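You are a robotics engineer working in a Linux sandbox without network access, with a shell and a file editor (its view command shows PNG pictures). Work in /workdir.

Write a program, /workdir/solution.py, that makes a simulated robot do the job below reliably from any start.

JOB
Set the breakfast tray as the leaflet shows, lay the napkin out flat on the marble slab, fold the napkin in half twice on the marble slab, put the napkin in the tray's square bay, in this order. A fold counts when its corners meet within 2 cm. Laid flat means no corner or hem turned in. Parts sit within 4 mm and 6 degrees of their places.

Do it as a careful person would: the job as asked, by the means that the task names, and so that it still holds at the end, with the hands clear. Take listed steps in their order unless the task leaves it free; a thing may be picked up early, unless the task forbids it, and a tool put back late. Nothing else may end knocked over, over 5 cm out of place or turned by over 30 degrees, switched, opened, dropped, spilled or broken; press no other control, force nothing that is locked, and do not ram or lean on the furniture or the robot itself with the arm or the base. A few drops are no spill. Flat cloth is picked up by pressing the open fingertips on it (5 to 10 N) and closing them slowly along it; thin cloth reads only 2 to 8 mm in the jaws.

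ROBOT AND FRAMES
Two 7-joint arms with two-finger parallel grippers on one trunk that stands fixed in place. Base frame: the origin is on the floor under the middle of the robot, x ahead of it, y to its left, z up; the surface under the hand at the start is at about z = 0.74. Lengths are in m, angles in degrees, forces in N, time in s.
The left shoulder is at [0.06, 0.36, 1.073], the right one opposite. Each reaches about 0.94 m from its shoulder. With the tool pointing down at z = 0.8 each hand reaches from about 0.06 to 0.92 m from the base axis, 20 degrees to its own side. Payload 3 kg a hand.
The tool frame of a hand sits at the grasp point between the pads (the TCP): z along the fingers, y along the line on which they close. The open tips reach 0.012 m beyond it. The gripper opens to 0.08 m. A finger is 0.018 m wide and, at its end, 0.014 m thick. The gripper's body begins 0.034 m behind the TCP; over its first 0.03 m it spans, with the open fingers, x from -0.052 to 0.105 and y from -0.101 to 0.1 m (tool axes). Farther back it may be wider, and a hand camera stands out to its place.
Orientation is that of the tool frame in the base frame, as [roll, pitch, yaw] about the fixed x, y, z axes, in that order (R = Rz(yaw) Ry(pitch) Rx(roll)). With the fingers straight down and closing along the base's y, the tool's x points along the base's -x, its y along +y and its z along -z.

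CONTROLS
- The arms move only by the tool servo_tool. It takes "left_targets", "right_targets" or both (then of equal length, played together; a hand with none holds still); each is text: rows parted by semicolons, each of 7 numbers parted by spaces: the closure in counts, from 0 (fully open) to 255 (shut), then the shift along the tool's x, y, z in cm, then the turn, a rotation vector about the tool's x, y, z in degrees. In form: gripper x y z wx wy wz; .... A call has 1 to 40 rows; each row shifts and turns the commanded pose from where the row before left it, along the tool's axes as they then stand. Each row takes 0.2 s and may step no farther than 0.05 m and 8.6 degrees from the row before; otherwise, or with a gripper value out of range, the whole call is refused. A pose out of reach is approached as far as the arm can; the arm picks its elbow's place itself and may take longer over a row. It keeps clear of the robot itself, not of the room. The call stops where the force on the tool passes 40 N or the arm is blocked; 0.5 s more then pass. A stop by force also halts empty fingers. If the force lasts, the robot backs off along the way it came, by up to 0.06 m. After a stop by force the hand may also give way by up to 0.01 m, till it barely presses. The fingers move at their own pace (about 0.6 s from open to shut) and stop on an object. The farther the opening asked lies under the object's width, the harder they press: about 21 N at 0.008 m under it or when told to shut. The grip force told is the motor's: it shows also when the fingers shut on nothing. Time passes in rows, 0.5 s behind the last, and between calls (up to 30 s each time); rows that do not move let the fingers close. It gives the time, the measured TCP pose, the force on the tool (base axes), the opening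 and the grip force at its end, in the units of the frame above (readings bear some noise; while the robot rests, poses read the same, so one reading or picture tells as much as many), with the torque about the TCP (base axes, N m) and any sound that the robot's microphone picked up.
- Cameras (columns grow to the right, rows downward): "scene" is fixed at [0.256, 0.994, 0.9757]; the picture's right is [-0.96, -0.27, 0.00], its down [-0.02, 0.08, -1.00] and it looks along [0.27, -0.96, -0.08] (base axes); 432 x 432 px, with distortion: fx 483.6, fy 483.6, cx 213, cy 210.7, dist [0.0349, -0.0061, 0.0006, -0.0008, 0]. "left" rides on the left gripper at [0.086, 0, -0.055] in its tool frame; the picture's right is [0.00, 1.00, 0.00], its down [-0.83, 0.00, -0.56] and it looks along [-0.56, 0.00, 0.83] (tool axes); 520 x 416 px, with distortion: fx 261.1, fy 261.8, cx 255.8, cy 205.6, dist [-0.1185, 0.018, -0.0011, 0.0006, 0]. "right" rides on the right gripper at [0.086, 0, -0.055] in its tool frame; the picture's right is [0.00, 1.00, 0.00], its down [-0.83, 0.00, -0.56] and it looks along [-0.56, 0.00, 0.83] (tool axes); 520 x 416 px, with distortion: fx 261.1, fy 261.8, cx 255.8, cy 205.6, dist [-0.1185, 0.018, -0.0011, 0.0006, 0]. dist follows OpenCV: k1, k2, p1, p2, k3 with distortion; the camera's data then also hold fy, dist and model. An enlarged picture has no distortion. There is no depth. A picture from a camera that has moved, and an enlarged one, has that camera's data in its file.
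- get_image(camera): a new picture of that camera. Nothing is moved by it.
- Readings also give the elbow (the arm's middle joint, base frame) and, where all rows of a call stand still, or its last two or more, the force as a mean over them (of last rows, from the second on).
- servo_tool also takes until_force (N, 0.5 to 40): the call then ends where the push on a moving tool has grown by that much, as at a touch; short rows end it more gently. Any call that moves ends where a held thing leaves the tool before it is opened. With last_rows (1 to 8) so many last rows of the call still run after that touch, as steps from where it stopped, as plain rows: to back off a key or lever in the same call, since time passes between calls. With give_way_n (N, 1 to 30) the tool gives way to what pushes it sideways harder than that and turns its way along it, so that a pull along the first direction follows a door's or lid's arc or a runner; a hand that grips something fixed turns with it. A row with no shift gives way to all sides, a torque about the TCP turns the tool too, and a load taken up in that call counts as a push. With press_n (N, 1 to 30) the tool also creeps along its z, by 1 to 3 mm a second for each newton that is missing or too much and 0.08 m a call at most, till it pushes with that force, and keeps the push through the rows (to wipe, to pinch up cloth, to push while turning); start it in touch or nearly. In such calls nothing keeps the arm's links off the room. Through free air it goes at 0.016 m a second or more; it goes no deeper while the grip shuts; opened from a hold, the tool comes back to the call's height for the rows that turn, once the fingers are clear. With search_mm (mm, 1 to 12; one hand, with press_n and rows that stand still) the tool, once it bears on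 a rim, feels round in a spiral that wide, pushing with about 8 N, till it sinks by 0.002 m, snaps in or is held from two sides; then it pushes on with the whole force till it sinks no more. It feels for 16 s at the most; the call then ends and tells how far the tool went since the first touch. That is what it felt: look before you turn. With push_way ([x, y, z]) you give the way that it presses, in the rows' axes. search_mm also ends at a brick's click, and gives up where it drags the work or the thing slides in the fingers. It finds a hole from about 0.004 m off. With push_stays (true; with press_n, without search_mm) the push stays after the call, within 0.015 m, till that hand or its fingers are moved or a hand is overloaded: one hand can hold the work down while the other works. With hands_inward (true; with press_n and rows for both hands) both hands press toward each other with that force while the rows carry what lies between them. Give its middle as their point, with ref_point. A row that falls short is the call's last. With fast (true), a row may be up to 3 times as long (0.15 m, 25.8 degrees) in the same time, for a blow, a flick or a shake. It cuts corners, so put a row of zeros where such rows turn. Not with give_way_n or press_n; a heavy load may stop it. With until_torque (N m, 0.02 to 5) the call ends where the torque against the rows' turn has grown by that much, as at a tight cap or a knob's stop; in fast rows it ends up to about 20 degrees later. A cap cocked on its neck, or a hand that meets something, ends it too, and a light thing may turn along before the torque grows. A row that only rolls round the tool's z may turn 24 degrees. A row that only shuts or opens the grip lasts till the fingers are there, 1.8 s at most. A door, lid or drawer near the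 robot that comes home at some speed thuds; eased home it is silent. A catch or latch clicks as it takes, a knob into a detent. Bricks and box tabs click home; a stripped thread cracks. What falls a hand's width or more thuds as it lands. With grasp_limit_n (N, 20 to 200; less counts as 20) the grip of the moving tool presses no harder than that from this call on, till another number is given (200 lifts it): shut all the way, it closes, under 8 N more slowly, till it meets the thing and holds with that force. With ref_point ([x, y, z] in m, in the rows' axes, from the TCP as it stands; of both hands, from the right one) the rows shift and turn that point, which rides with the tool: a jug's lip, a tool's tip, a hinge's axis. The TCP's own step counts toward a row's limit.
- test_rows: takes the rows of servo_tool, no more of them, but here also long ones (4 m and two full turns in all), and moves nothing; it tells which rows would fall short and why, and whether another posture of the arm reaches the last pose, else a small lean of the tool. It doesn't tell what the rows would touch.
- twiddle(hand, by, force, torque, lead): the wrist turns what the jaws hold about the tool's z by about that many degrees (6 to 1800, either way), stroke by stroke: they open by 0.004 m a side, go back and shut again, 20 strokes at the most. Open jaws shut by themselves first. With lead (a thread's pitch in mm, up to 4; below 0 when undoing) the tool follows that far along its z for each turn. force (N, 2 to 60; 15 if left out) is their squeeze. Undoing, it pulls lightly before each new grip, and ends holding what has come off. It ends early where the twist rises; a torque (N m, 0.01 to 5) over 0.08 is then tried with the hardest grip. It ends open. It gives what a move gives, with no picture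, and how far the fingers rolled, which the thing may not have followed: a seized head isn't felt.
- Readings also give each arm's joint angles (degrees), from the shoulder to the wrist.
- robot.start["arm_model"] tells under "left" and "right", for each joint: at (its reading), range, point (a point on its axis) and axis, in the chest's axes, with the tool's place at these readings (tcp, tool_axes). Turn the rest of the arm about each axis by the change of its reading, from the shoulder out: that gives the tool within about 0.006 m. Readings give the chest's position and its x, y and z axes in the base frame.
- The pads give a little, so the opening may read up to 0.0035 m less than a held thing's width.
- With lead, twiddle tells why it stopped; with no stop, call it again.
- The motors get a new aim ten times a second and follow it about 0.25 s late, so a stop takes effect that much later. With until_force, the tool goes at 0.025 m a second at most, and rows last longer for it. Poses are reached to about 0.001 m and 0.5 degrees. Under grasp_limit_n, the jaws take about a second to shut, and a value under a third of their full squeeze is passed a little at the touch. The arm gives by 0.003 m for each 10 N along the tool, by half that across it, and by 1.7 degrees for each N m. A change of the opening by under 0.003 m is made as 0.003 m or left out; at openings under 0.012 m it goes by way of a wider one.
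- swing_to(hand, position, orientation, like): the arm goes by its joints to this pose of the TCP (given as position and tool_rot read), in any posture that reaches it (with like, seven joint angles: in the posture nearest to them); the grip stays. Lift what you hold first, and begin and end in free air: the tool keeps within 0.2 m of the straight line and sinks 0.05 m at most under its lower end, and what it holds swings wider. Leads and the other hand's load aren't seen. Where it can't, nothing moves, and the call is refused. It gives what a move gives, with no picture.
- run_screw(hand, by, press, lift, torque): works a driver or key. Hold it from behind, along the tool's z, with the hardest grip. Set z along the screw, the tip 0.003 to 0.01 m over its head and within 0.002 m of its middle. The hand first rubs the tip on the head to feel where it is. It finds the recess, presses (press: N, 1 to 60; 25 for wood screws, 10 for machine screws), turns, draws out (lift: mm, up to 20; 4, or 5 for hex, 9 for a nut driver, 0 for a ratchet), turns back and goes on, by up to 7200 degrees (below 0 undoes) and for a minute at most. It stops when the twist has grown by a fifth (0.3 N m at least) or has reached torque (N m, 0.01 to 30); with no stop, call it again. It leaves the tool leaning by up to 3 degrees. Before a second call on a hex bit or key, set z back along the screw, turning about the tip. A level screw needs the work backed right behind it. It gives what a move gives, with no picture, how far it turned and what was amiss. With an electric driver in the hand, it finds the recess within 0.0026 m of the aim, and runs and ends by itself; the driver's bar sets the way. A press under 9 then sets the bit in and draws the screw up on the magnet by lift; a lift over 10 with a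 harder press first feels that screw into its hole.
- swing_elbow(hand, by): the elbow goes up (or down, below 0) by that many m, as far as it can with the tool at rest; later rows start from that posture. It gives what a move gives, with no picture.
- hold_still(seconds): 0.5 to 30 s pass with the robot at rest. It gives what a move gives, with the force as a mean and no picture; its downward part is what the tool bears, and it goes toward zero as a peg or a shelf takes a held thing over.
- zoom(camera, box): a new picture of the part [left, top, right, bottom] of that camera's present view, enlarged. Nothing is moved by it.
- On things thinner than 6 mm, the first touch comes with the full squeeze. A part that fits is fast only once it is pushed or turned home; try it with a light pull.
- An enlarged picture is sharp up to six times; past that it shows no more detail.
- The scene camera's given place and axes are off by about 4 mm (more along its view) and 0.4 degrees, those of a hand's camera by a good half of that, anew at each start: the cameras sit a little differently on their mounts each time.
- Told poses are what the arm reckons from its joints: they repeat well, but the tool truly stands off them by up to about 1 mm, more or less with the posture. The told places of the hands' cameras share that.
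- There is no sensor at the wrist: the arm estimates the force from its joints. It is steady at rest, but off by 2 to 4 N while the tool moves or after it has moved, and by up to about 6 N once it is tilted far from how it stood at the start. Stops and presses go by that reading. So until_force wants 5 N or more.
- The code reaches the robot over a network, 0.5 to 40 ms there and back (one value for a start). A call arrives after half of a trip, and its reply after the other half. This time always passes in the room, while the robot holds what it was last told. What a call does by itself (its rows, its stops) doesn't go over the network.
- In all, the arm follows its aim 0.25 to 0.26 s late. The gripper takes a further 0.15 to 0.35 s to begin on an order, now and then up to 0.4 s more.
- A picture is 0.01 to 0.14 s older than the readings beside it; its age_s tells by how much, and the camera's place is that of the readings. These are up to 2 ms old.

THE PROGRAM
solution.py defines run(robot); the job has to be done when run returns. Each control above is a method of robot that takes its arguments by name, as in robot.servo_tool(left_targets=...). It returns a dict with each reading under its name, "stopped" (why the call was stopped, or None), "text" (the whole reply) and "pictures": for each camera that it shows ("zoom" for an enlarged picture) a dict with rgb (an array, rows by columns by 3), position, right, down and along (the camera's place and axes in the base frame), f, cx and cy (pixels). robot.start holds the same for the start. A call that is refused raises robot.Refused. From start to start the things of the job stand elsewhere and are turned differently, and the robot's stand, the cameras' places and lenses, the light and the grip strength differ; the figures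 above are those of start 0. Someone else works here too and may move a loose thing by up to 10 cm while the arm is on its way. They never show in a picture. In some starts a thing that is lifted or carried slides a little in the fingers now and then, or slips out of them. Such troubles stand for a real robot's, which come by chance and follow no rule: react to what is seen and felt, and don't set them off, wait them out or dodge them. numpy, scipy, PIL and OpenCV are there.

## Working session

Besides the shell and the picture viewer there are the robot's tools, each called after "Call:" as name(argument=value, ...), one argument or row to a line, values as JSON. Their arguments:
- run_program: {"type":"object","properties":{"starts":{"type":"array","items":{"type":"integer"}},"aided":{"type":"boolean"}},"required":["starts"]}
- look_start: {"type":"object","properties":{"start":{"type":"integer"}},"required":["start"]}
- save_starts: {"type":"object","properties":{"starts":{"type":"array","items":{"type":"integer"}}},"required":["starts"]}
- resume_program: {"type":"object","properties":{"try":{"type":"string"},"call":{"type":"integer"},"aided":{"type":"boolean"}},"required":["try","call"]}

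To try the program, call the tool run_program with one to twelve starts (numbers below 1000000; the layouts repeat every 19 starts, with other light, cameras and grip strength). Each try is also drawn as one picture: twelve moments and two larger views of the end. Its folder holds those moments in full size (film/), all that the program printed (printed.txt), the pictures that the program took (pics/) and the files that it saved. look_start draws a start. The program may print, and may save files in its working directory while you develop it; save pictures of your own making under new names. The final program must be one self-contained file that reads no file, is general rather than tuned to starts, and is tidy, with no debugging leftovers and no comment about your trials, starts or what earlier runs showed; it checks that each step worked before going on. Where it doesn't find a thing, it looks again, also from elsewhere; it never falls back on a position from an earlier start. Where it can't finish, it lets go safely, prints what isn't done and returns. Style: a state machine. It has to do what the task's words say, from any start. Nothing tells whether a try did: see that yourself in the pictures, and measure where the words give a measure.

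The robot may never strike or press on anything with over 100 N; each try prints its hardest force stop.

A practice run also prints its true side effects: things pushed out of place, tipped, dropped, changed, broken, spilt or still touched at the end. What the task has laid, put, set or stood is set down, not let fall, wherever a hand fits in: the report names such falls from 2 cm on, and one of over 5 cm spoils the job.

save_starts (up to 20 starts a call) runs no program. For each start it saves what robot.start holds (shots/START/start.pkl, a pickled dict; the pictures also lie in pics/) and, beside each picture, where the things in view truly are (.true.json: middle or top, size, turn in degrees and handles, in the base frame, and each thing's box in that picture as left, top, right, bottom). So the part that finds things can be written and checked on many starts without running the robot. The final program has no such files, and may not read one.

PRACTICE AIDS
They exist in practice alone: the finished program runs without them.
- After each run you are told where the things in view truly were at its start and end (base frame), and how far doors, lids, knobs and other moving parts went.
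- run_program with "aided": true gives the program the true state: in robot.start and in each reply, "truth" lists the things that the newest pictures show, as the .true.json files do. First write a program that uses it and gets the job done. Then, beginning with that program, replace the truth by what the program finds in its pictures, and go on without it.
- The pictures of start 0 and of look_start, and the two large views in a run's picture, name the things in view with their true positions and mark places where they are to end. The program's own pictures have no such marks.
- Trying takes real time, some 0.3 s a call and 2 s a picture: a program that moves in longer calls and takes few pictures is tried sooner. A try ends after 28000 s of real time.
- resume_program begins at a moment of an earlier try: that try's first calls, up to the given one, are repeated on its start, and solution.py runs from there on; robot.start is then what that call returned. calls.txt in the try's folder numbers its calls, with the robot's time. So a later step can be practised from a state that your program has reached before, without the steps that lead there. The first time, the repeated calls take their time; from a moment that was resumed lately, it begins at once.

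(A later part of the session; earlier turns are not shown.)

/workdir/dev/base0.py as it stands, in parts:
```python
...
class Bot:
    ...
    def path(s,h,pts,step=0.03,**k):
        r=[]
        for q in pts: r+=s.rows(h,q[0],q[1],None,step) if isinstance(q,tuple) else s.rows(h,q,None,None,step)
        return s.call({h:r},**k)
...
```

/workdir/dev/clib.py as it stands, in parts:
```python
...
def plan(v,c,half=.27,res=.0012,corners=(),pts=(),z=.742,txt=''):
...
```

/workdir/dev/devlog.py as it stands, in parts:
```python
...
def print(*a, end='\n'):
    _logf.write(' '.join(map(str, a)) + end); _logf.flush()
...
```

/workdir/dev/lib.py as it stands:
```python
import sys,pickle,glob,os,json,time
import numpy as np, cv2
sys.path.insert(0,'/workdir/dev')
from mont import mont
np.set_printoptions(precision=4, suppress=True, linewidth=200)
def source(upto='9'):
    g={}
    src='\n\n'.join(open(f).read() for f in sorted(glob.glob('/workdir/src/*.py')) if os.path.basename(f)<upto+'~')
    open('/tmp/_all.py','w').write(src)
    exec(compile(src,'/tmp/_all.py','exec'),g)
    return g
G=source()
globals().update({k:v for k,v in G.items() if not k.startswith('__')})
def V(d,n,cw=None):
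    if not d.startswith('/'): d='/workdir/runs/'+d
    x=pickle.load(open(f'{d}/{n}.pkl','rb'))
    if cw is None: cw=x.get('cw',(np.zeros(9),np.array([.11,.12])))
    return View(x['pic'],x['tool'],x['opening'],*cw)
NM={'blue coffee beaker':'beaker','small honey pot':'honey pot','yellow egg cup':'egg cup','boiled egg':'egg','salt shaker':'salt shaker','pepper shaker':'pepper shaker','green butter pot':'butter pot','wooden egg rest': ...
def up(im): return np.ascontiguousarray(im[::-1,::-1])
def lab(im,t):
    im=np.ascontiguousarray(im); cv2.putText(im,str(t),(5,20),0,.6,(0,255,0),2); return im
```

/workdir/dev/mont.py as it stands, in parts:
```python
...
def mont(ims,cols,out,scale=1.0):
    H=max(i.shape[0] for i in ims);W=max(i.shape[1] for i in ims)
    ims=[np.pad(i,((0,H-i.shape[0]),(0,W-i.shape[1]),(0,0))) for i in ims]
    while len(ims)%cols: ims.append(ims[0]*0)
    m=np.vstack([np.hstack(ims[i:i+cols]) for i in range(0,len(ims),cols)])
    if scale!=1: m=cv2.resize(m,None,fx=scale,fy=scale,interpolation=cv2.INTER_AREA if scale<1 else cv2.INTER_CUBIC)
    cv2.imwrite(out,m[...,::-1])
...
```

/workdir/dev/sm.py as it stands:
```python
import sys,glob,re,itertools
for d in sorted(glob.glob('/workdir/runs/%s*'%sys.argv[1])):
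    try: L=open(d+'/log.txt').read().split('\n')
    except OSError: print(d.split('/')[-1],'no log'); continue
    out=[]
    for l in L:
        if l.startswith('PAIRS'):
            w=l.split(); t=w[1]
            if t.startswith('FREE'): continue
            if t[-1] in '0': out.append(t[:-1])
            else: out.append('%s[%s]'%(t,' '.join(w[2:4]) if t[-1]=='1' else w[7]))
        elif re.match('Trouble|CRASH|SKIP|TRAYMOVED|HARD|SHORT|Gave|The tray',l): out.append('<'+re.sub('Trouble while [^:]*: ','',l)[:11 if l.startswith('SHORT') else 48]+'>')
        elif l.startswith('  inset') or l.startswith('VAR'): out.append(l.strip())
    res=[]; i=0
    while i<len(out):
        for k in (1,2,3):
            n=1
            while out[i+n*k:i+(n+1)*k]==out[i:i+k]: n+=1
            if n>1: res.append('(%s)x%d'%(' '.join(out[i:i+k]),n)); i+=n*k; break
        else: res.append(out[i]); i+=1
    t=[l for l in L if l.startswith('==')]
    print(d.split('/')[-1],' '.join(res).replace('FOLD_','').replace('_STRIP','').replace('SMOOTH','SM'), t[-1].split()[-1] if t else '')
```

```bash
cd /workdir; python3 dev/sm.py 060; python3 dev/f3.py 060; for d in runs/060_*; do echo $d; grep -E "^PAIRS (FOLD|STROKE|STOW)|^HARD|^Trouble|drawn|checks|^  meet" $d/log.txt | cut -c1-170; done
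```

```text
060_start320 SPREAD SM OFFER FOLD1[2/2 7/4] STROKE1[2/2 7/4] OFFER1[1/1 7/3] FOLD2[11/9] STROKE2[11/8] OFFER2[10/8] stow[10/8] (stow[9/7])x2 stow[10/7] STOW2[9/6] <The tray is set, and the napkin lies folded in i> 513.2
060_start321 <HARD 107.3 {} stopped in row 16 (left hand): the> (SPREAD)x6 (SM)x2 (OFFER)x2 FOLD1[11/11 12/12] STROKE1[11/10 11/11] OFFER1[9/8 12/12] OFFER1[9/6 12/12] <the napkin's end was not well caught.> <Gave up: time> 847.2
060_start322 <HARD 104.7 {} stopped in row 14 (left hand): the> <the napkin was not carried (stopped in row 15 (r> (SPREAD)x4 (SM)x2 MIDDLE OFFER FOLD1[15/7 34/34] STROKE1[9/5 35/34] OFFER1[11/8 34/33] OFFER1[12/9 31/31] FOLD2[38/36] STROKE2[24/18] OFFER2[25/19] OFFER2[24/18] (stow[25/20])x2 stow[23/23] stow[27/23] STOW2[27/23] <Gave up: time> 846.8
060_start323 <the napkin slipped.> <SHORT left > SPREAD OFFER HANG_OUT MIDDLE <HARD 385.3 {'press_n': 7} stopped in row 6 (left> SPREAD SM OFFER FOLD1[10/8 21/18] OFFER <HARD 596.6 {} stopped in row 12 (right hand): th> <the fingers did not get under the napkin.> MIDDLE (SPREAD)x2 (SM)x2 OFFER <Gave up: time> 825.5
060_start324 SPREAD SM OFFER FOLD1[5/4 11/6] STROKE1[3/2 7/4] OFFER1[2/1 8/4] OFFER1[2/1 8/6] FOLD2[10/9] STROKE2[9/4] OFFER2[9/9] stow[9/8] stow[8/3] stow[7/4] stow[8/7] STOW2[7/2] <The tray is set, and the napkin lies folded in i> 555.2
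060_start325 <SHORT left > <HARD 110.7 {'until_force': 15} stopped in row 4 > (<SHORT left >)x2 SPREAD OFFER HANG_OUT SM MIDDLE OFFER FOLD1[5/5 5/4] STROKE1[4/4 5/4] OFFER1[4/4 4/4] OFFER1[3/3 3/3] FOLD2[13/12] STROKE2[13/12] OFFER2[13/12] stow[12/12] stow[12/11] stow[14/14] stow[15/15] STOW2[14/14] <The tray is set, and the napkin lies folded in i> 670.1
060_start326 SPREAD SM OFFER FOLD1[9/9 11/9] STROKE1[7/4 9/9] (OFFER1[6/4 9/9])x2 FOLD2[15/14] STROKE2[14/13] OFFER2[14/12] stow[14/12] (stow[13/12])x2 stow[11/9] STOW2[11/9] <The tray is set, and the napkin lies folded in i> 537.9
060_start327 SPREAD SM OFFER FOLD1[11/2 23/21] STROKE1[9/2 22/20] OFFER1[9/2 17/15] OFFER1[9/4 17/14] FOLD2[26/25] STROKE2[26/26] OFFER2[26/25] (stow[25/25])x2 stow[28/27] stow[24/24] STOW2[24/24] <The tray is set, and the napkin lies folded in i> 519.4
060_start328 SPREAD SM OFFER FOLD1[5/5 8/7] STROKE1[4/4 8/8] OFFER1[4/4 6/6] OFFER1[4/4 7/6] FOLD2[12/12] STROKE2[11/11] OFFER2[12/12] (stow[16/16])x2 stow[17/17] stow[18/18] STOW2[18/18] <The tray is set, and the napkin lies folded in i> 556.4
060_start329 <SHORT left > SPREAD SM OFFER FOLD1[3/2 3/3] STROKE1[2/1 3/3] OFFER1[1/1 5/4] OFFER1[1/1 3/3] FOLD2[14/14] STROKE2[15/15] OFFER2[15/15] (stow[14/14])x2 stow[15/14] stow[13/13] STOW2[13/13] <The tray is set, and the napkin lies folded in i> 519.1
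060_start330 SPREAD (SM)x2 OFFER FOLD1[8/8 13/9] STROKE1[8/8 11/9] OFFER1[6/6 12/8] OFFER1[6/6 11/6] FOLD2[14/12] STROKE2[13/11] OFFER2[12/9] (stow[11/9])x3 stow[8/4] STOW2[8/3] <The tray is set, and the napkin lies folded in i> 600.4
060_start331 SPREAD SM (OFFER)x2 FOLD1[3/3 4/3] STROKE1[2/1 4/3] OFFER1[2/1 2/2] OFFER1[1/1 2/1] FOLD2[10/10] STROKE2[10/10] OFFER2[10/10] (stow[10/10] stow[9/9])x2 STOW2[9/9] <The tray is set, and the napkin lies folded in i> 584.2
060_start320 f1  2  7 ->  1  5 | 3D 11 2D  9 | centroid  6 inner  8 | bay  9  6  z [ 5.  5.  7. 11.] [2. 3. 4. 9.]
060_start322 f1 15 34 ->  4 38 | 3D 38 2D 36 | centroid 38 inner 38 | bay 27 24  z [ 1.  1.  2. 13.] [ 1.  1.  3. 17.]
060_start324 f1  5 11 ->  2  7 | 3D 10 2D  9 | centroid  7 inner  7 | bay  7  6  z [1. 2. 4. 8.] [1. 2. 4. 8.]
060_start325 f1  5  5 ->  4  6 | 3D 13 2D 12 | centroid  6 inner  9 | bay 14 14  z [1. 2. 5. 5.] [1. 2. 5. 4.]
060_start326 f1  9 11 ->  9  6 | 3D 15 2D 14 | centroid  9 inner 14 | bay 11  9  z [1. 2. 3. 7.] [1. 2. 3. 7.]
060_start327 f1 23 11 -> 16  8 | 3D 26 2D 26 | centroid 16 inner 18 | bay 24 24  z [10.  2.  2.  8.] [6. 2. 2. 9.]
060_start328 f1  8  5 ->  8  4 | 3D 12 2D 12 | centroid  8 inner 11 | bay 18 18  z [5. 3. 4. 5.] [4. 4. 4. 4.]
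060_start329 f1  3  3 ->  4  3 | 3D 14 2D 14 | centroid  4 inner  5 | bay 13 13  z [4. 4. 4. 5.] [3. 4. 4. 4.]
060_start330 f1  8 13 ->  6  8 | 3D 14 2D 12 | centroid  8 inner 13 | bay  8  4  z [1. 1. 2. 8.] [1. 2. 3. 8.]
060_start331 f1  3  4 ->  2  2 | 3D 10 2D 10 | centroid  2 inner  5 | bay  9  9  z [4. 5. 4. 5.] [3. 4. 4. 4.]
[ 8.1 10.6  5.7  8.8 16.3 15.5 10.6 12.8 14.1 12.8] [0.1 0.1 0.  0.1 0.2 0.2 0.1 0.1 0.2 0.2] 10
runs/060_start320
  drawn [-5, 5]
PAIRS FOLD1 2/2 7/4 318/318 320/320 320/320 322/322 z [8. 9. 9. 2.]
  meet 6.0 [329. 164.]
PAIRS STROKE1 2/2 7/4 318/318 319/319 320/320 321/321 z [7. 8. 8. 1.]
  meet 3.0 [329. 164.]
  checks [-4.8   2.28] 0.6352007559818853
  drawn [-3, 2]
PAIRS FOLD2 1/1 5/4 6/5 7/7 10/8 11/9 z [ 7.  5.  5. 11.]
  meet 4.0 [164. 168.]
PAIRS STROKE2 1/1 5/5 6/2 6/6 9/7 11/8 z [ 4.  4.  3. 10.]
  meet 3.0 [163. 166.]
PAIRS STOW2 2/1 4/4 5/2 6/5 8/5 9/6 z [11. 10.  9. 16.]
  meet 5.0 [169. 167.]
runs/060_start321
HARD 107.3 {} stopped in row 16 (left hand): the force on the tool passed its limit at 40 N (the readings are from after the stop); the commanded pose is now the me
  drawn [3, -5]
PAIRS FOLD1 11/11 12/12 307/307 309/309 319/319 321/321 z [1. 1. 5. 3.]
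  meet 5.0 [332. 165.]
PAIRS STROKE1 11/10 11/11 307/307 309/309 317/317 319/319 z [1. 1. 1. 5.]
  meet 4.0 [332. 165.]
Trouble while folding the napkin: the napkin's end was not well caught.
runs/060_start322
HARD 104.7 {} stopped in row 14 (left hand): the force on the tool passed its limit at 40 N (the readings are from after the stop); the commanded pose is now the me
Trouble while laying the napkin flat: the napkin was not carried (stopped in row 15 (right hand): the held thing left the tool; the commanded pose is now the measured one
  drawn [2, -2]
PAIRS FOLD1 15/7 34/34 287/287 294/294 317/317 324/324 z [ 1. 14.  9.  2.]
  meet 6.0 [335. 165.]
PAIRS STROKE1 9/5 35/34 285/285 290/290 316/316 321/321 z [1. 9. 7. 2.]
  meet 4.0 [332. 166.]
  checks [-9.  3.] 0.2562213173105262
  drawn [-1, 9]
PAIRS FOLD2 4/4 17/17 21/21 22/18 23/20 38/36 z [ 1.  1.  2. 13.]
  meet 6.0 [168. 168.]
PAIRS STROKE2 4/4 17/6 17/9 17/17 21/21 24/18 z [ 1.  2.  2. 17.]
  meet 5.0 [168. 167.]
PAIRS STOW2 4/4 17/4 17/6 20/20 24/24 27/23 z [ 8.  8. 10. 24.]
runs/060_start323
Trouble while laying the napkin flat: the napkin slipped.
HARD 385.3 {'press_n': 7} stopped in row 6 (left hand): the force on the tool passed its limit at 40 N (the readings are from after the stop); the commanded pose is now t
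  drawn [9, 3]
PAIRS FOLD1 10/8 21/18 293/293 296/296 306/306 310/309 z [15. 14.  4.  8.]
HARD 596.6 {} stopped in row 12 (right hand): the force on the tool passed its limit at 40 N (the readings are from after the stop); the commanded pose is now the m
Trouble while hanging the napkin out from a hem: the fingers did not get under the napkin.
runs/060_start324
  drawn [-2, 1]
PAIRS FOLD1 5/4 11/6 313/313 315/315 317/317 319/319 z [10. 11.  8.  1.]
  meet 5.0 [330. 164.]
PAIRS STROKE1 3/2 7/4 316/316 318/318 318/318 320/320 z [7. 8. 6. 1.]
  meet 5.0 [327. 164.]
  checks [-4.2  1.2] 0.43213667876083794
  drawn [-1, -3]
PAIRS FOLD2 2/1 7/6 7/4 8/8 8/4 10/9 z [4. 2. 1. 8.]
  meet 7.0 [166. 167.]
PAIRS STROKE2 2/2 7/4 8/8 8/4 8/8 9/4 z [3. 2. 1. 9.]
  meet 6.0 [165. 167.]
PAIRS STOW2 2/2 5/4 6/2 6/6 7/6 7/2 z [11.  9.  8. 15.]
  meet 7.0 [167. 167.]
runs/060_start325
HARD 110.7 {'until_force': 15} stopped in row 4 (left hand): the force on the tool passed its limit at 40 N (the readings are from after the stop); the commanded pose is 
  drawn [0, -9]
PAIRS FOLD1 5/5 5/4 317/317 320/320 320/320 323/323 z [7. 4. 1. 6.]
  meet 5.0 [330. 163.]
PAIRS STROKE1 4/4 5/4 316/316 318/318 320/320 322/322 z [6. 3. 1. 5.]
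  meet 7.0 [328. 164.]
  checks [-0.48  2.28] 0.45570413708250535
  drawn [7, -3]
PAIRS FOLD2 4/4 6/6 7/6 10/9 11/11 13/12 z [5. 2. 1. 5.]
  meet 8.0 [167. 168.]
PAIRS STROKE2 4/4 6/6 7/6 10/9 11/11 13/12 z [5. 2. 1. 5.]
  meet 8.0 [167. 170.]
PAIRS STOW2 4/4 6/5 9/8 13/13 14/14 14/14 z [12.  9.  8. 11.]
  meet 16.0 [171. 168.]
runs/060_start326
  drawn [2, 2]
PAIRS FOLD1 9/9 11/9 309/309 312/312 316/316 319/319 z [14.  3.  4.  7.]
  meet 8.0 [330. 166.]
PAIRS STROKE1 7/4 9/9 316/316 317/317 318/318 319/319 z [7. 3. 4. 1.]
  meet 11.0 [329. 166.]
  checks [-2.52  0.  ] 0.5391828837729525
  drawn [1, -2]
PAIRS FOLD2 6/5 7/5 7/7 9/9 14/13 15/14 z [3. 2. 1. 7.]
  meet 6.0 [168. 170.]
PAIRS STROKE2 6/4 7/5 7/7 9/9 12/12 14/13 z [3. 2. 1. 7.]
  meet 5.0 [168. 170.]
PAIRS STOW2 5/3 5/5 5/2 8/8 9/9 11/9 z [10.  9.  8. 14.]
  meet 8.0 [168. 174.]
runs/060_start327
  drawn [-3, -3]
PAIRS FOLD1 11/2 23/21 305/305 305/305 321/321 321/321 z [14.  1. 11.  3.]
  meet 15.0 [330. 164.]
PAIRS STROKE1 9/2 22/20 306/306 306/306 321/321 321/321 z [11.  2. 11.  2.]
  meet 14.0 [330. 164.]
  checks [ 0.72 -2.52] 0.3683268868942742
  drawn [-6, -3]
PAIRS FOLD2 8/5 11/11 14/13 16/13 26/26 26/25 z [ 2.  2. 10.  8.]
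  meet 9.0 [164. 173.]
PAIRS STROKE2 8/4 11/11 14/13 15/13 25/24 26/26 z [2. 2. 9. 9.]
  meet 11.0 [164. 174.]
PAIRS STOW2 8/3 9/9 13/13 13/11 22/22 24/24 z [ 9.  9. 13. 16.]
  meet 10.0 [170. 178.]
runs/060_start328
  drawn [0, -3]
PAIRS FOLD1 5/5 8/7 318/318 318/318 322/322 322/322 z [9. 5. 8. 7.]
  meet 7.0 [330. 165.]
PAIRS STROKE1 4/4 8/8 316/316 317/317 320/320 321/321 z [6. 5. 7. 5.]
  meet 6.0 [330. 164.]
  checks [-5.28  0.84] 0.49240140157631773
  drawn [7, -3]
PAIRS FOLD2 2/2 4/4 5/5 8/8 10/10 12/12 z [4. 3. 5. 5.]
  meet 9.0 [165. 168.]
PAIRS STROKE2 2/2 3/3 5/5 7/7 9/9 11/11 z [3. 2. 3. 4.]
  meet 9.0 [164. 169.]
PAIRS STOW2 4/4 7/7 9/9 13/13 14/14 18/18 z [11. 11. 11. 11.]
  meet 17.0 [171. 176.]
runs/060_start329
  drawn [0, -3]
PAIRS FOLD1 3/2 3/3 317/317 318/318 319/319 320/320 z [9. 9. 8. 7.]
  meet 6.0 [330. 165.]
PAIRS STROKE1 2/1 3/3 317/317 318/318 318/318 319/319 z [6. 7. 7. 5.]
  meet 5.0 [329. 164.]
  checks [-4.68  4.2 ] 0.3268417147598893
  drawn [-3, -3]
PAIRS FOLD2 3/3 4/4 8/8 11/11 11/11 14/14 z [4. 4. 4. 5.]
  meet 9.0 [167. 167.]
PAIRS STROKE2 4/4 4/4 9/9 12/12 12/12 15/15 z [4. 4. 3. 4.]
  meet 9.0 [166. 167.]
PAIRS STOW2 3/3 3/3 8/8 10/10 11/11 13/13 z [11. 11. 10. 11.]
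  meet 7.0 [171. 174.]
runs/060_start330
  drawn [-3, -6]
PAIRS FOLD1 8/8 13/9 312/312 315/315 320/320 323/323 z [10.  2.  1.  1.]
  meet 4.0 [328. 163.]
PAIRS STROKE1 8/8 11/9 310/310 315/315 318/318 323/323 z [8. 1. 1. 1.]
  meet 5.0 [328. 164.]
  checks [-0.72  0.  ] 0.5180830612845995
  drawn [-2, -2]
PAIRS FOLD2 5/5 6/6 8/5 10/7 11/11 14/12 z [2. 1. 1. 8.]
  meet 4.0 [164. 167.]
PAIRS STROKE2 5/5 6/6 8/4 9/5 11/11 13/11 z [2. 1. 1. 9.]
  meet 4.0 [165. 165.]
PAIRS STOW2 2/2 3/3 5/4 6/3 7/3 8/3 z [10.  9.  8. 15.]
  meet 5.0 [167. 167.]
runs/060_start331
  drawn [-6, -3]
PAIRS FOLD1 3/3 4/3 313/313 315/315 316/316 318/318 z [12.  6.  5.  9.]
  meet 5.0 [329. 163.]
PAIRS STROKE1 2/1 4/3 311/311 312/312 314/314 315/315 z [6. 6. 4. 5.]
  meet 5.0 [327. 164.]
  checks [-2.52  1.8 ] 0.31228744910344575
  drawn [1, -1]
PAIRS FOLD2 2/1 2/2 8/8 8/8 10/10 10/10 z [4. 5. 4. 5.]
  meet 6.0 [163. 168.]
PAIRS STROKE2 2/1 3/3 7/7 7/7 10/10 10/10 z [4. 5. 3. 4.]
  meet 6.0 [162. 167.]
PAIRS STOW2 1/1 1/1 7/7 8/8 9/8 9/9 z [11. 11. 10. 11.]
  meet 5.0 [170. 171.]
```

```bash
cd /workdir; cat > dev/sv.py <<'E'
# plan views of all surveys of a run with the true corners: sv.py 060_start321 [first] [last]
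import sys; sys.path.insert(0,'/workdir/dev')
from clib import *
import re
d='/workdir/runs/'+sys.argv[1]; a=int(sys.argv[2]) if len(sys.argv)>2 else 0; b=int(sys.argv[3]) if len(sys.argv)>3 else 99
L=open(d+'/log.txt').read().split('\n'); S=np.array([float(x) for x in re.findall(r'-?\d+\.?\d*',[l for l in L if l.startswith('slab')][-1])[:3]])
ims=[]; T=[]; st=''
for i,l in enumerate(L):
    if l.startswith('NAP') and '[[' in l: T=np.array(eval(re.search(r'\[\[.*\]\]',l)[0])); st=l.split()[1]
    m=re.match(r'  (v\d+) *$',l)
    if m and os.path.exists(d+'/'+m[1]+'_survey.pkl'):
        nx=[x.split()[1] for x in L[i:] if x.startswith('==')]
        ims.append((m[1],T,st,nx[0] if nx else ''))
out=[]
for v,T,st,nx in ims[a:b]:
    out.append(plan(V(d,v+'_survey'),S+[-.03,0,0],half=.25,res=.0013,pts=T,txt=f'{v} {st} > {nx} '+','.join('%.0f'%((t[2]-.74)*1000) for t in T)))
mont(out,4,'/workdir/view/a.png'); print(len(ims))
E
python3 dev/sv.py 060_start321; grep -nE "^==|take|pair|half|PINCH|width|flat|back|sheet" runs/060_start321/log.txt | cut -c1-200 | head -120
```

```text
16
1:== LOOK_ROUND 0.0
3:== CALIBRATE 9.6
8:== FIND_PARTS 52.7
22:== READ_NAPKIN 107.3
24:  sheet (array([ -0.0389,   0.0219, -21.9095]), array([0.2113, 0.2164]), np.float64(0.757))
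25:== SPREAD 120.6
26:  pair 1.8
28:  take right Corner(frame=array([ 0.5808, -0.1056, 74.8819]), kind=None, score=np.float64(0.600051402098333))
29:  PINCH right [ 0.5737 -0.0933  0.752  29.8819 -0.      0.    ] 0.7533 0.0065
30:    width 0.0024
31:  take left Corner(frame=array([  0.4999,   0.1318, 241.8306]), kind=(0, 1), score=np.float32(0.9723069))
33:  PINCH left [ 0.4961  0.1149  0.752  21.8888 -0.      0.    ] 0.7532 0.002
34:    width 0.0017
37:  half 0.1079001042631563 [ 0.6 -3.8  1.3] [0.  4.5 0.4]
42:== READ_NAPKIN 177.7
45:  sheet (array([ -0.0772,   0.0578, -21.4047]), array([0.1643, 0.3117]), np.float64(0.715))
46:== SPREAD 191.0
47:  pair 1.49
49:  take right Corner(frame=array([ 0.5365, -0.1258, 63.4915]), kind=None, score=0.5)
50:  PINCH right [ 0.532  -0.1124  0.752  18.4915 -0.      0.    ] 0.7549 0.0
51:    width 0.0
52:  PINCH right [ 0.5284 -0.1017  0.752  18.4915 -0.      0.    ] 0.7546 0.0024
53:    width 0.0024
54:  take left Corner(frame=array([   0.629 ,    0.173 , -172.8761]), kind=None, score=np.float64(0.6937905230045629))
55:  PINCH left [  0.6203   0.1619   0.752  -37.8761  -0.       0.    ] 0.7532 0.0014
56:    width 0.0014
58:  half 0.1454512375334084 [-0.3 -1.2  0.3] [ 0.9  2.8 -1. ]
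60:  back -0.28
65:== READ_NAPKIN 251.4
67:  sheet (array([ 0.0716, -0.0407, 25.7429]), array([0.3056, 0.2927]), np.float64(0.671))
68:== SPREAD 262.0
69:  pair 1.73
71:  take right Corner(frame=array([  0.736 ,  -0.184 , 101.4803]), kind=None, score=np.float64(0.5672870225777111))
72:  PINCH right [ 0.7242 -0.1762  0.752  56.4803 12.5054 -8.2834] 0.757 0.002
73:    width 0.002
74:  take left Corner(frame=array([  0.4679,   0.0091, 297.2059]), kind=(1, 1), score=np.float32(0.9710793))
76:  PINCH left [   0.4839   -0.0094    0.752  -103.3139   -0.        0.    ] 0.7531 0.0017
77:    width 0.0017
79:  half 0.17775439516366398 [ 0.  -0.7 -0.6] [ 0.9  2.5 -3.1]
81:  back -0.28
86:== READ_NAPKIN 313.9
88:  sheet (array([  0.1088,   0.0323, -38.829 ]), array([0.2658, 0.2961]), np.float64(0.552))
89:== SPREAD 324.1
92:  take left Corner(frame=array([  0.5202,  -0.0107, -38.0928]), kind=None, score=np.float64(0.7497651052620954))
93:  PINCH left [  0.5342  -0.009    0.752  -83.0928  -0.       0.    ] 0.753 0.002
94:    width 0.002
98:== READ_NAPKIN 360.0
100:  sheet (array([ -0.0679,   0.0376, -37.0795]), array([0.2072, 0.3528]), np.float64(0.772))
101:== SPREAD 372.0
102:  pair 1.22
104:  take right Corner(frame=array([  0.3698,  -0.0812, -14.3811]), kind=None, score=np.float64(0.44185248713550607))
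105:  PINCH right [  0.3796  -0.0713   0.752  165.6189  -0.       0.    ] 0.7544 0.0034
106:    width 0.002
107:  take left Corner(frame=array([   0.5243,    0.1802, -104.1947]), kind=None, score=np.float64(0.5215997028394501))
108:  PINCH left [   0.5315    0.168     0.752  -149.1947   -0.        0.    ] 0.7531 0.002
109:    width 0.002
111:  half 0.16615127143660383 [-0.6 -2.4 -1.2] [1.5 3.8 0. ]
113:  back -0.28
118:== READ_NAPKIN 428.1
121:  sheet (array([ 0.085 ,  0.0488, 44.2276]), array([0.3075, 0.3392]), np.float64(0.69))
122:== SPREAD 439.3
123:  pair 1.61
125:  take left Corner(frame=array([   0.6605,    0.2522, -125.0864]), kind=None, score=np.float64(0.6388334868757322))
126:  PINCH left [   0.6629    0.2383    0.752  -170.0864   -0.        0.    ] 0.7616 0.0
127:    width 0.0
128:  PINCH left [   0.6649    0.2272    0.752  -170.0864   -0.        0.    ] 0.7587 0.002
129:    width 0.002
130:  take right Corner(frame=array([  0.4734,   0.0337, -52.7473]), kind=None, score=np.float64(0.7492870417631232))
131:  PINCH right [ 0.4874  0.0318  0.752  82.2527 -0.      0.    ] 0.7538 0.0017
132:    width 0.0017
134:  half 0.14151710144007332 [ 0.9 -2.5 -1.5] [ 0.9  2.  -1.8]
136:  back -0.28
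141:== READ_NAPKIN 503.9
144:  sheet (array([-0.0182,  0.0177,  3.5474]), array([0.3234, 0.3296]), np.float64(0.935))
145:== SMOOTH 515.4
151:== READ_NAPKIN 548.8
154:  sheet (array([-0.0182,  0.0179,  3.5765]), array([0.3234, 0.3292]), np.float64(0.937))
155:  flat 11 0.98 [  0.4071   0.1476 -85.1228] 10 0.96 [ 0.4322 -0.1677  6.3224] 01 0.77 [   0.7223    0.1834 -172.0878] 00 0.90 [  0.7506  -0.1334 100.08  ]
156:== SMOOTH 562.6
160:== READ_NAPKIN 584.3
162:  sheet (array([-0.0168,  0.0184,  4.8639]), array([0.3286, 0.3251]), np.float64(0.938))
163:  flat 11 0.98 [  0.4068   0.1474 -84.5581] 10 0.96 [ 0.4323 -0.1675  6.02  ] 01 0.95 [   0.7265    0.1822 -174.7026] 00 0.90 [ 0.7502 -0.1337 99.344 ]
165:== OFFER 597.0
170:== READ_NAPKIN 619.3
172:  sheet (array([-0.069 ,  0.019 ,  0.3967]), array([0.306, 0.327]), np.float64(0.956))
175:== OFFER 629.9
180:== READ_NAPKIN 649.3
182:  sheet (array([-0.0698,  0.0197,  0.3967]), array([0.3045, 0.3255]), np.float64(0.954))
185:== FOLD 659.8
215:== READ_NAPKIN 693.0
218:  sheet (array([ -0.0495,   0.0227, -89.6033]), array([0.3315, 0.165 ]), np.float64(0.93))
223:== STROKE 704.8
228:== READ_NAPKIN 744.2
230:  sheet (array([ -0.0491,   0.0219, -90.2656]), array([0.3316, 0.1647]), np.float64(0.928))
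236:== OFFER 749.2
241:== READ_NAPKIN 765.0
244:  sheet (array([-0.0692,  0.0098,  1.7061]), array([0.3093, 0.1653]), np.float64(0.931))
247:== OFFER 770.1
253:== READ_NAPKIN 790.7
256:  sheet (array([-0.0698,  0.0152,  0.3967]), array([0.3045, 0.1665]), np.float64(0.932))
259:== FOLD 802.9
270:== FREE_NAPKIN 825.5
275:== READ_NAPKIN 847.2
277:  sheet (array([-0.0748,  0.0104, -1.8345]), array([0.2998, 0.1638]), np.float64(0.939))
```

View /workdir/view/a.png

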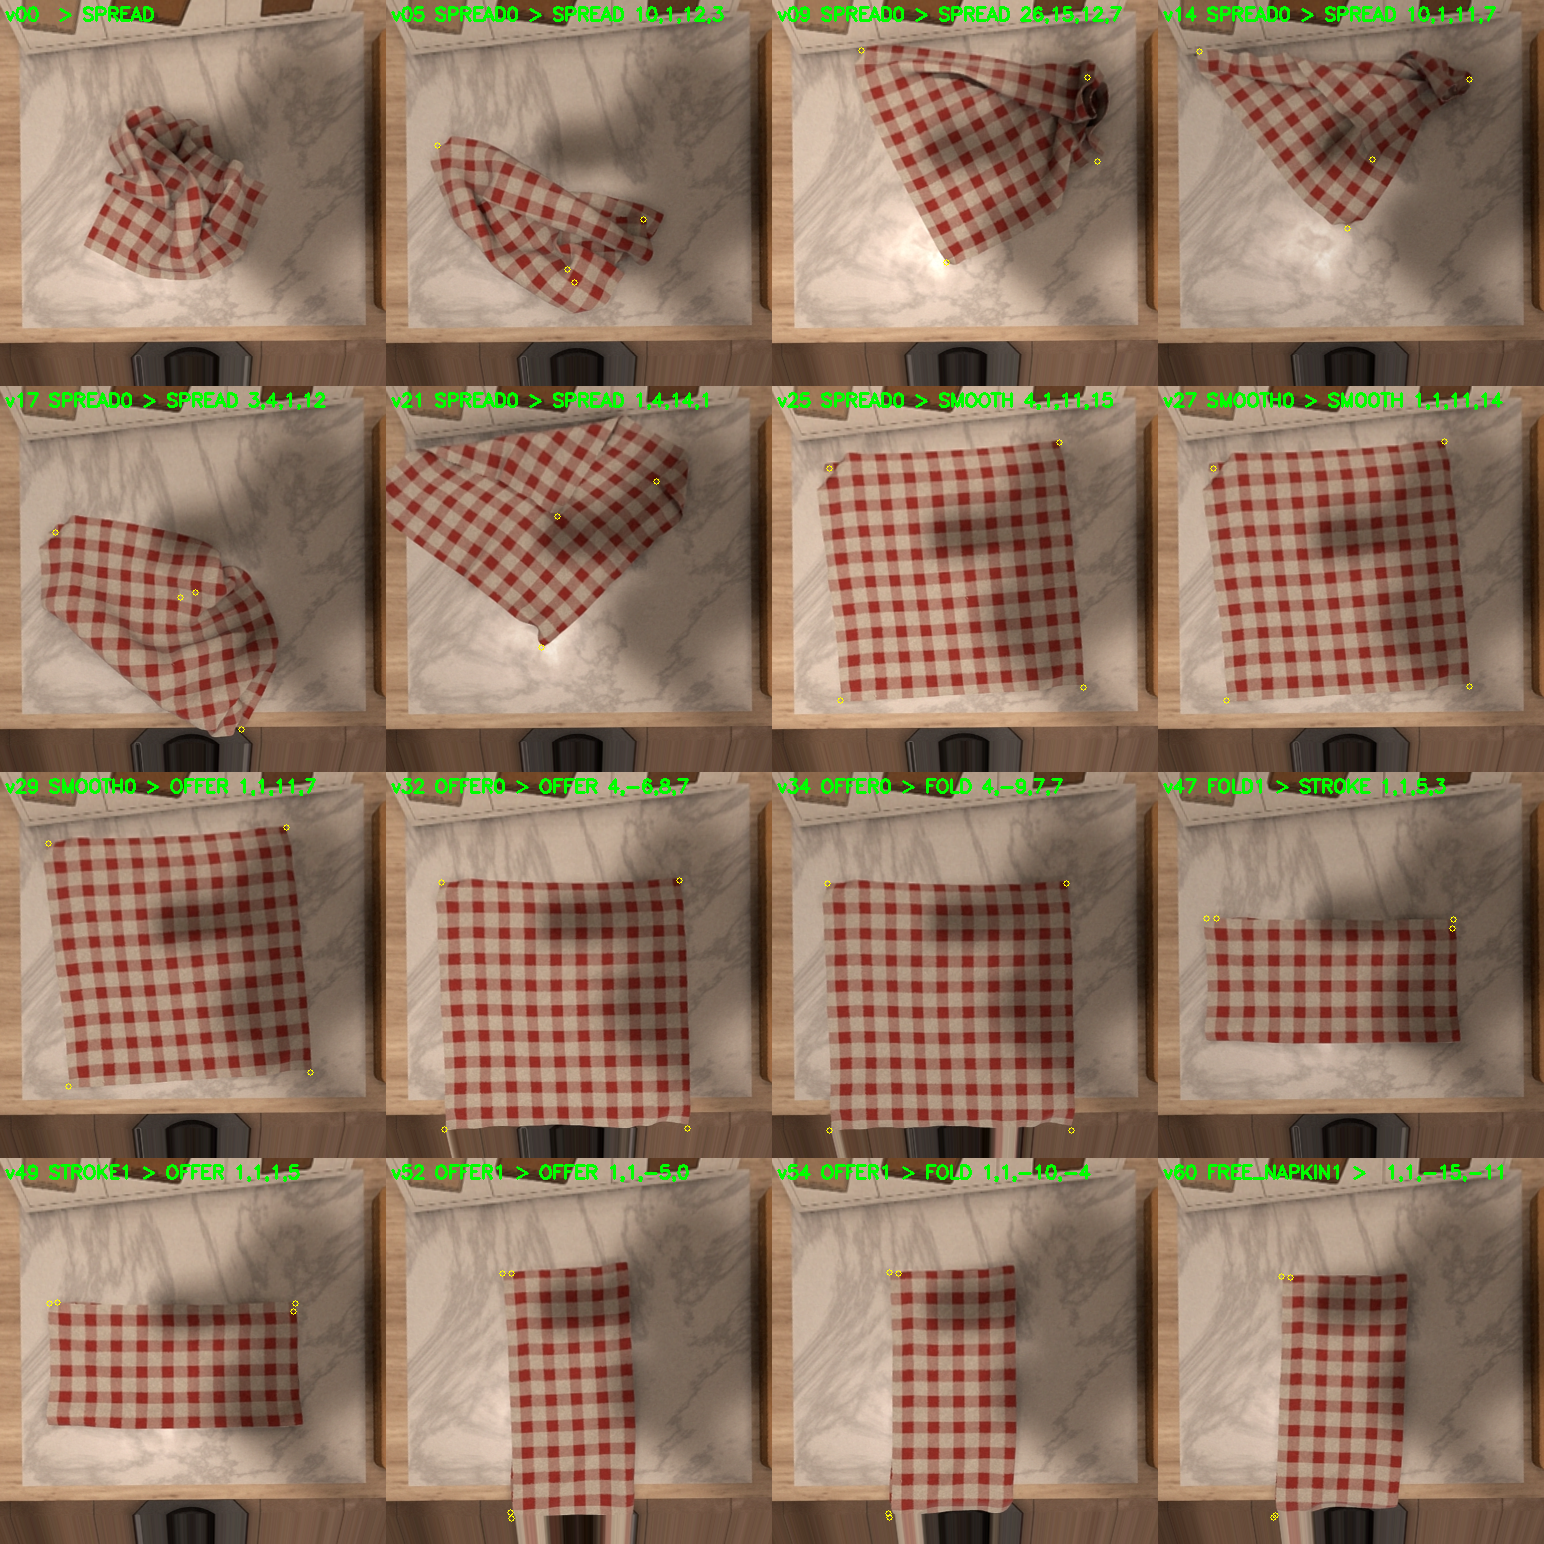

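```bash
cd /workdir; python3 dev/sv.py 060_start322 0 16; sed -n '/== SMOOTH/,$p' runs/060_start322/log.txt | grep -vE "^NAP|sheet|^  v[0-9]+ *$" | cut -c1-190 | head -60
```

```text
18
== SMOOTH 474.3
  NOROOM
  elbow right [18.6, -33.6, -43.2, 142.5, -24.5, 65.2, -8.7] 481.3 -> [-17.2, -24.6, -11.0, 143.5, -5.1, 60.6, -24.7] 482.9 [-1.3  2.2  1.4  0.   0.  -0.2]
  smooth (0.011, 0, 90) 0 [ 0.7041  0.2329  0.7547 10.6023  1.3146  0.0426] 0.0551 [1.5  1.09 3.54]
PAIRS SMOOTH0 293/293 299/299 321/321 324/324 417/417 456/456 z [1. 1. 1. 1.]
== READ_NAPKIN 496.0
  elbow right [16.0, 23.6, 26.0, 82.8, -4.0, 83.2, 41.4] 508.6 -> [16.0, 23.6, 26.0, 82.8, -4.0, 83.2, 41.4] 509.5 [-1.4  1.2  2.1  0.  -0.1 -0.4]
  flat 11 0.94 [  0.3958   0.2677 -88.1776] 10 0.98 [ 0.4084 -0.0529  2.834 ] 01 0.73 [   0.7091    0.279  -175.1427] 00 0.88 [ 0.7286 -0.0399 91.8224]
== SMOOTH 509.5
  smooth (0.006, 0.006, 45) 0 [  0.6777   0.2423   0.7549 -40.3      1.0677  -0.9055] 0.0785 [-1.07 -1.15  4.62]
PAIRS SMOOTH0 297/297 303/303 320/320 323/323 421/421 457/457 z [1. 1. 3. 2.]
== READ_NAPKIN 531.6
  elbow right [15.8, 24.0, 26.0, 82.5, -3.7, 83.3, 41.1] 544.0 -> [15.8, 24.0, 26.0, 82.5, -3.7, 83.3, 41.1] 544.8 [ 0.3  0.3 -0.   0.1  0.1  0. ]
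  flat 11 0.95 [  0.3955   0.2688 -86.5799] 10 0.98 [ 0.4102 -0.0511  2.6975] 01 0.82 [   0.7148    0.2828 -176.7244] 00 0.86 [ 0.7295 -0.0387 92.4085]
== MIDDLE 544.8
  slide None [ 0.5312 -0.0487  0.7535 -1.1     0.0038  0.2   ]
PAIRS MIDDLE0 300/300 303/303 321/321 324/324 424/424 457/457 z [1. 1. 1. 1.]
== READ_NAPKIN 556.6
  elbow right [15.0, 23.4, 26.9, 83.6, -4.2, 82.7, 41.2] 560.6 -> [15.0, 23.4, 26.9, 83.6, -4.2, 82.7, 41.2] 561.4 [-2.  -1.2 -0.6  0.2 -0.  -0.4]
  flat 11 0.95 [  0.3921   0.2136 -87.6945] 10 0.98 [ 0.3938 -0.1081 -0.4404] 01 0.87 [   0.7104    0.2157 -180.4404] 00 0.89 [ 0.7151 -0.1053 91.5829]
  v31 11 0.95 (0.392 0.214 -88) 10 0.98 (0.394 -0.108 -0)
== OFFER 561.4
  end [-0.2006  0.1757] [-0.2013 -0.146 ]
  elbow right [1.9, 19.0, 31.4, 139.9, -23.2, 25.5, -37.4] 566.6 -> [22.8, 16.2, 12.4, 140.6, -8.5, 23.7, -47.9] 567.9 [-1.  -0.2 -1.7  0.2  0.1  0. ]
  drag None [ 0.7439  0.7775 -0.4   ] [ 0.2691  0.1859 -0.2   ] [ 4.7 -0.9  3.8] [ 1.9 -1.9  5.9]
PAIRS OFFER0 297/297 308/308 321/321 322/322 423/423 458/458 z [  1. -10.  -5.   1.]
== READ_NAPKIN 583.3
  follow [-0.72    1.2     0.2153] 0.94
  end [-0.2433  0.1771] [-0.2421 -0.1447]
== FOLD 593.6
  SWING right [  0.425   -0.1062   0.8706  90.473    0.3541 -30.1981] [36.5, 4.5, -6.0, 149.7, -93.8, 14.1, 30.6]
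  SWING left [  0.4227   0.2132   0.8698 -89.6686  10.4453 -30.0315] [12.1, -2.5, 7.9, 158.4, -94.3, 19.2, 20.6]
  joints -30 [43.1, 20.8, -6.0, 143.0, -115.8, 17.5, 61.1] [16.3, 15.5, 9.5, 152.9, -119.5, 25.5, 52.4] None
  intool left 0.0018 [18.3 -0.3 -8.2]
  intool right 0.0018 [ -1.    0.3 -11.6]
  carry (array([  0.3747,   0.197 ,   0.9009, -89.5637]), 0.0018) (array([ 0.3761, -0.0915,  0.8999, 90.4171]), 0.0018) 
  taut 0.14402911296059748 0.15310294739161623 0.3217155131377145 -0.0008641395541999694 [-0.5 -2.5  0.1] [-0.2  2.4  3.7]
  intool left 0.0018 [17.8 -0.3 -8.3]
  intool right 0.0018 [ -0.5   0.1 -11.6]
  carry (array([  0.4491,   0.2061,   0.8748, -89.4228]), 0.0018) (array([ 0.4528, -0.0989,  0.8753, 90.4173]), 0.0018) 
  carry (array([  0.5046,   0.2069,   0.8244, -89.4228]), 0.0018) (array([ 0.5082, -0.0984,  0.8248, 90.4086]), 0.0018) 
  v40 99 0.80 (0.585 0.210 -179)
  v41 99 0.82 (0.579 -0.107 88)
  carry (array([  0.5331,   0.2045,   0.7902, -91.4067]), 0.0018) (array([ 0.5283, -0.1001,  0.7904, 88.6   ]), 0.0018) 
  carry (array([  0.5615,   0.2045,   0.7645, -91.2057]), 0.0018) (array([ 0.5572, -0.1006,  0.765 , 88.7   ]), 0.0018) 
  intool left 0.0018 [17.9  0.1 -7.3] [-20.3  15.6  15.1]
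  intool right 0.0018 [  6.9 -29.8  14.8] [ -0.7   0.2 -11.6]
  v43 99 0.85 (0.587 0.215 -174)
  v44 99 0.90 (0.577 -0.111 82)
  drawn [2, -2]
PAIRS FOLD1 15/7 34/34 287/287 294/294 317/317 324/324 z [ 1. 14.  9.  2.]
== READ_NAPKIN 626.5
  tips [np.float32(0.86), np.float32(0.93)]
  even 0.89
  even 0.87
  meet 6.0 [335. 165.]
== STROKE 637.2
  smooth (0, 0.011, 0) 0 [  0.5544   0.2024   0.7551 -92.0014   0.0441  -1.6025] 0.0551 [-1.18 -0.83  3.88]
  smooth (0.011, 0, 90) 0 [ 0.5519 -0.0954  0.7547 89.601  -0.1077 -1.0993] 0.0547 [-2.25 -2.82  3.68]
PAIRS STROKE1 9/5 35/34 285/285 290/290 316/316 321/321 z [1. 9. 7. 2.]
```

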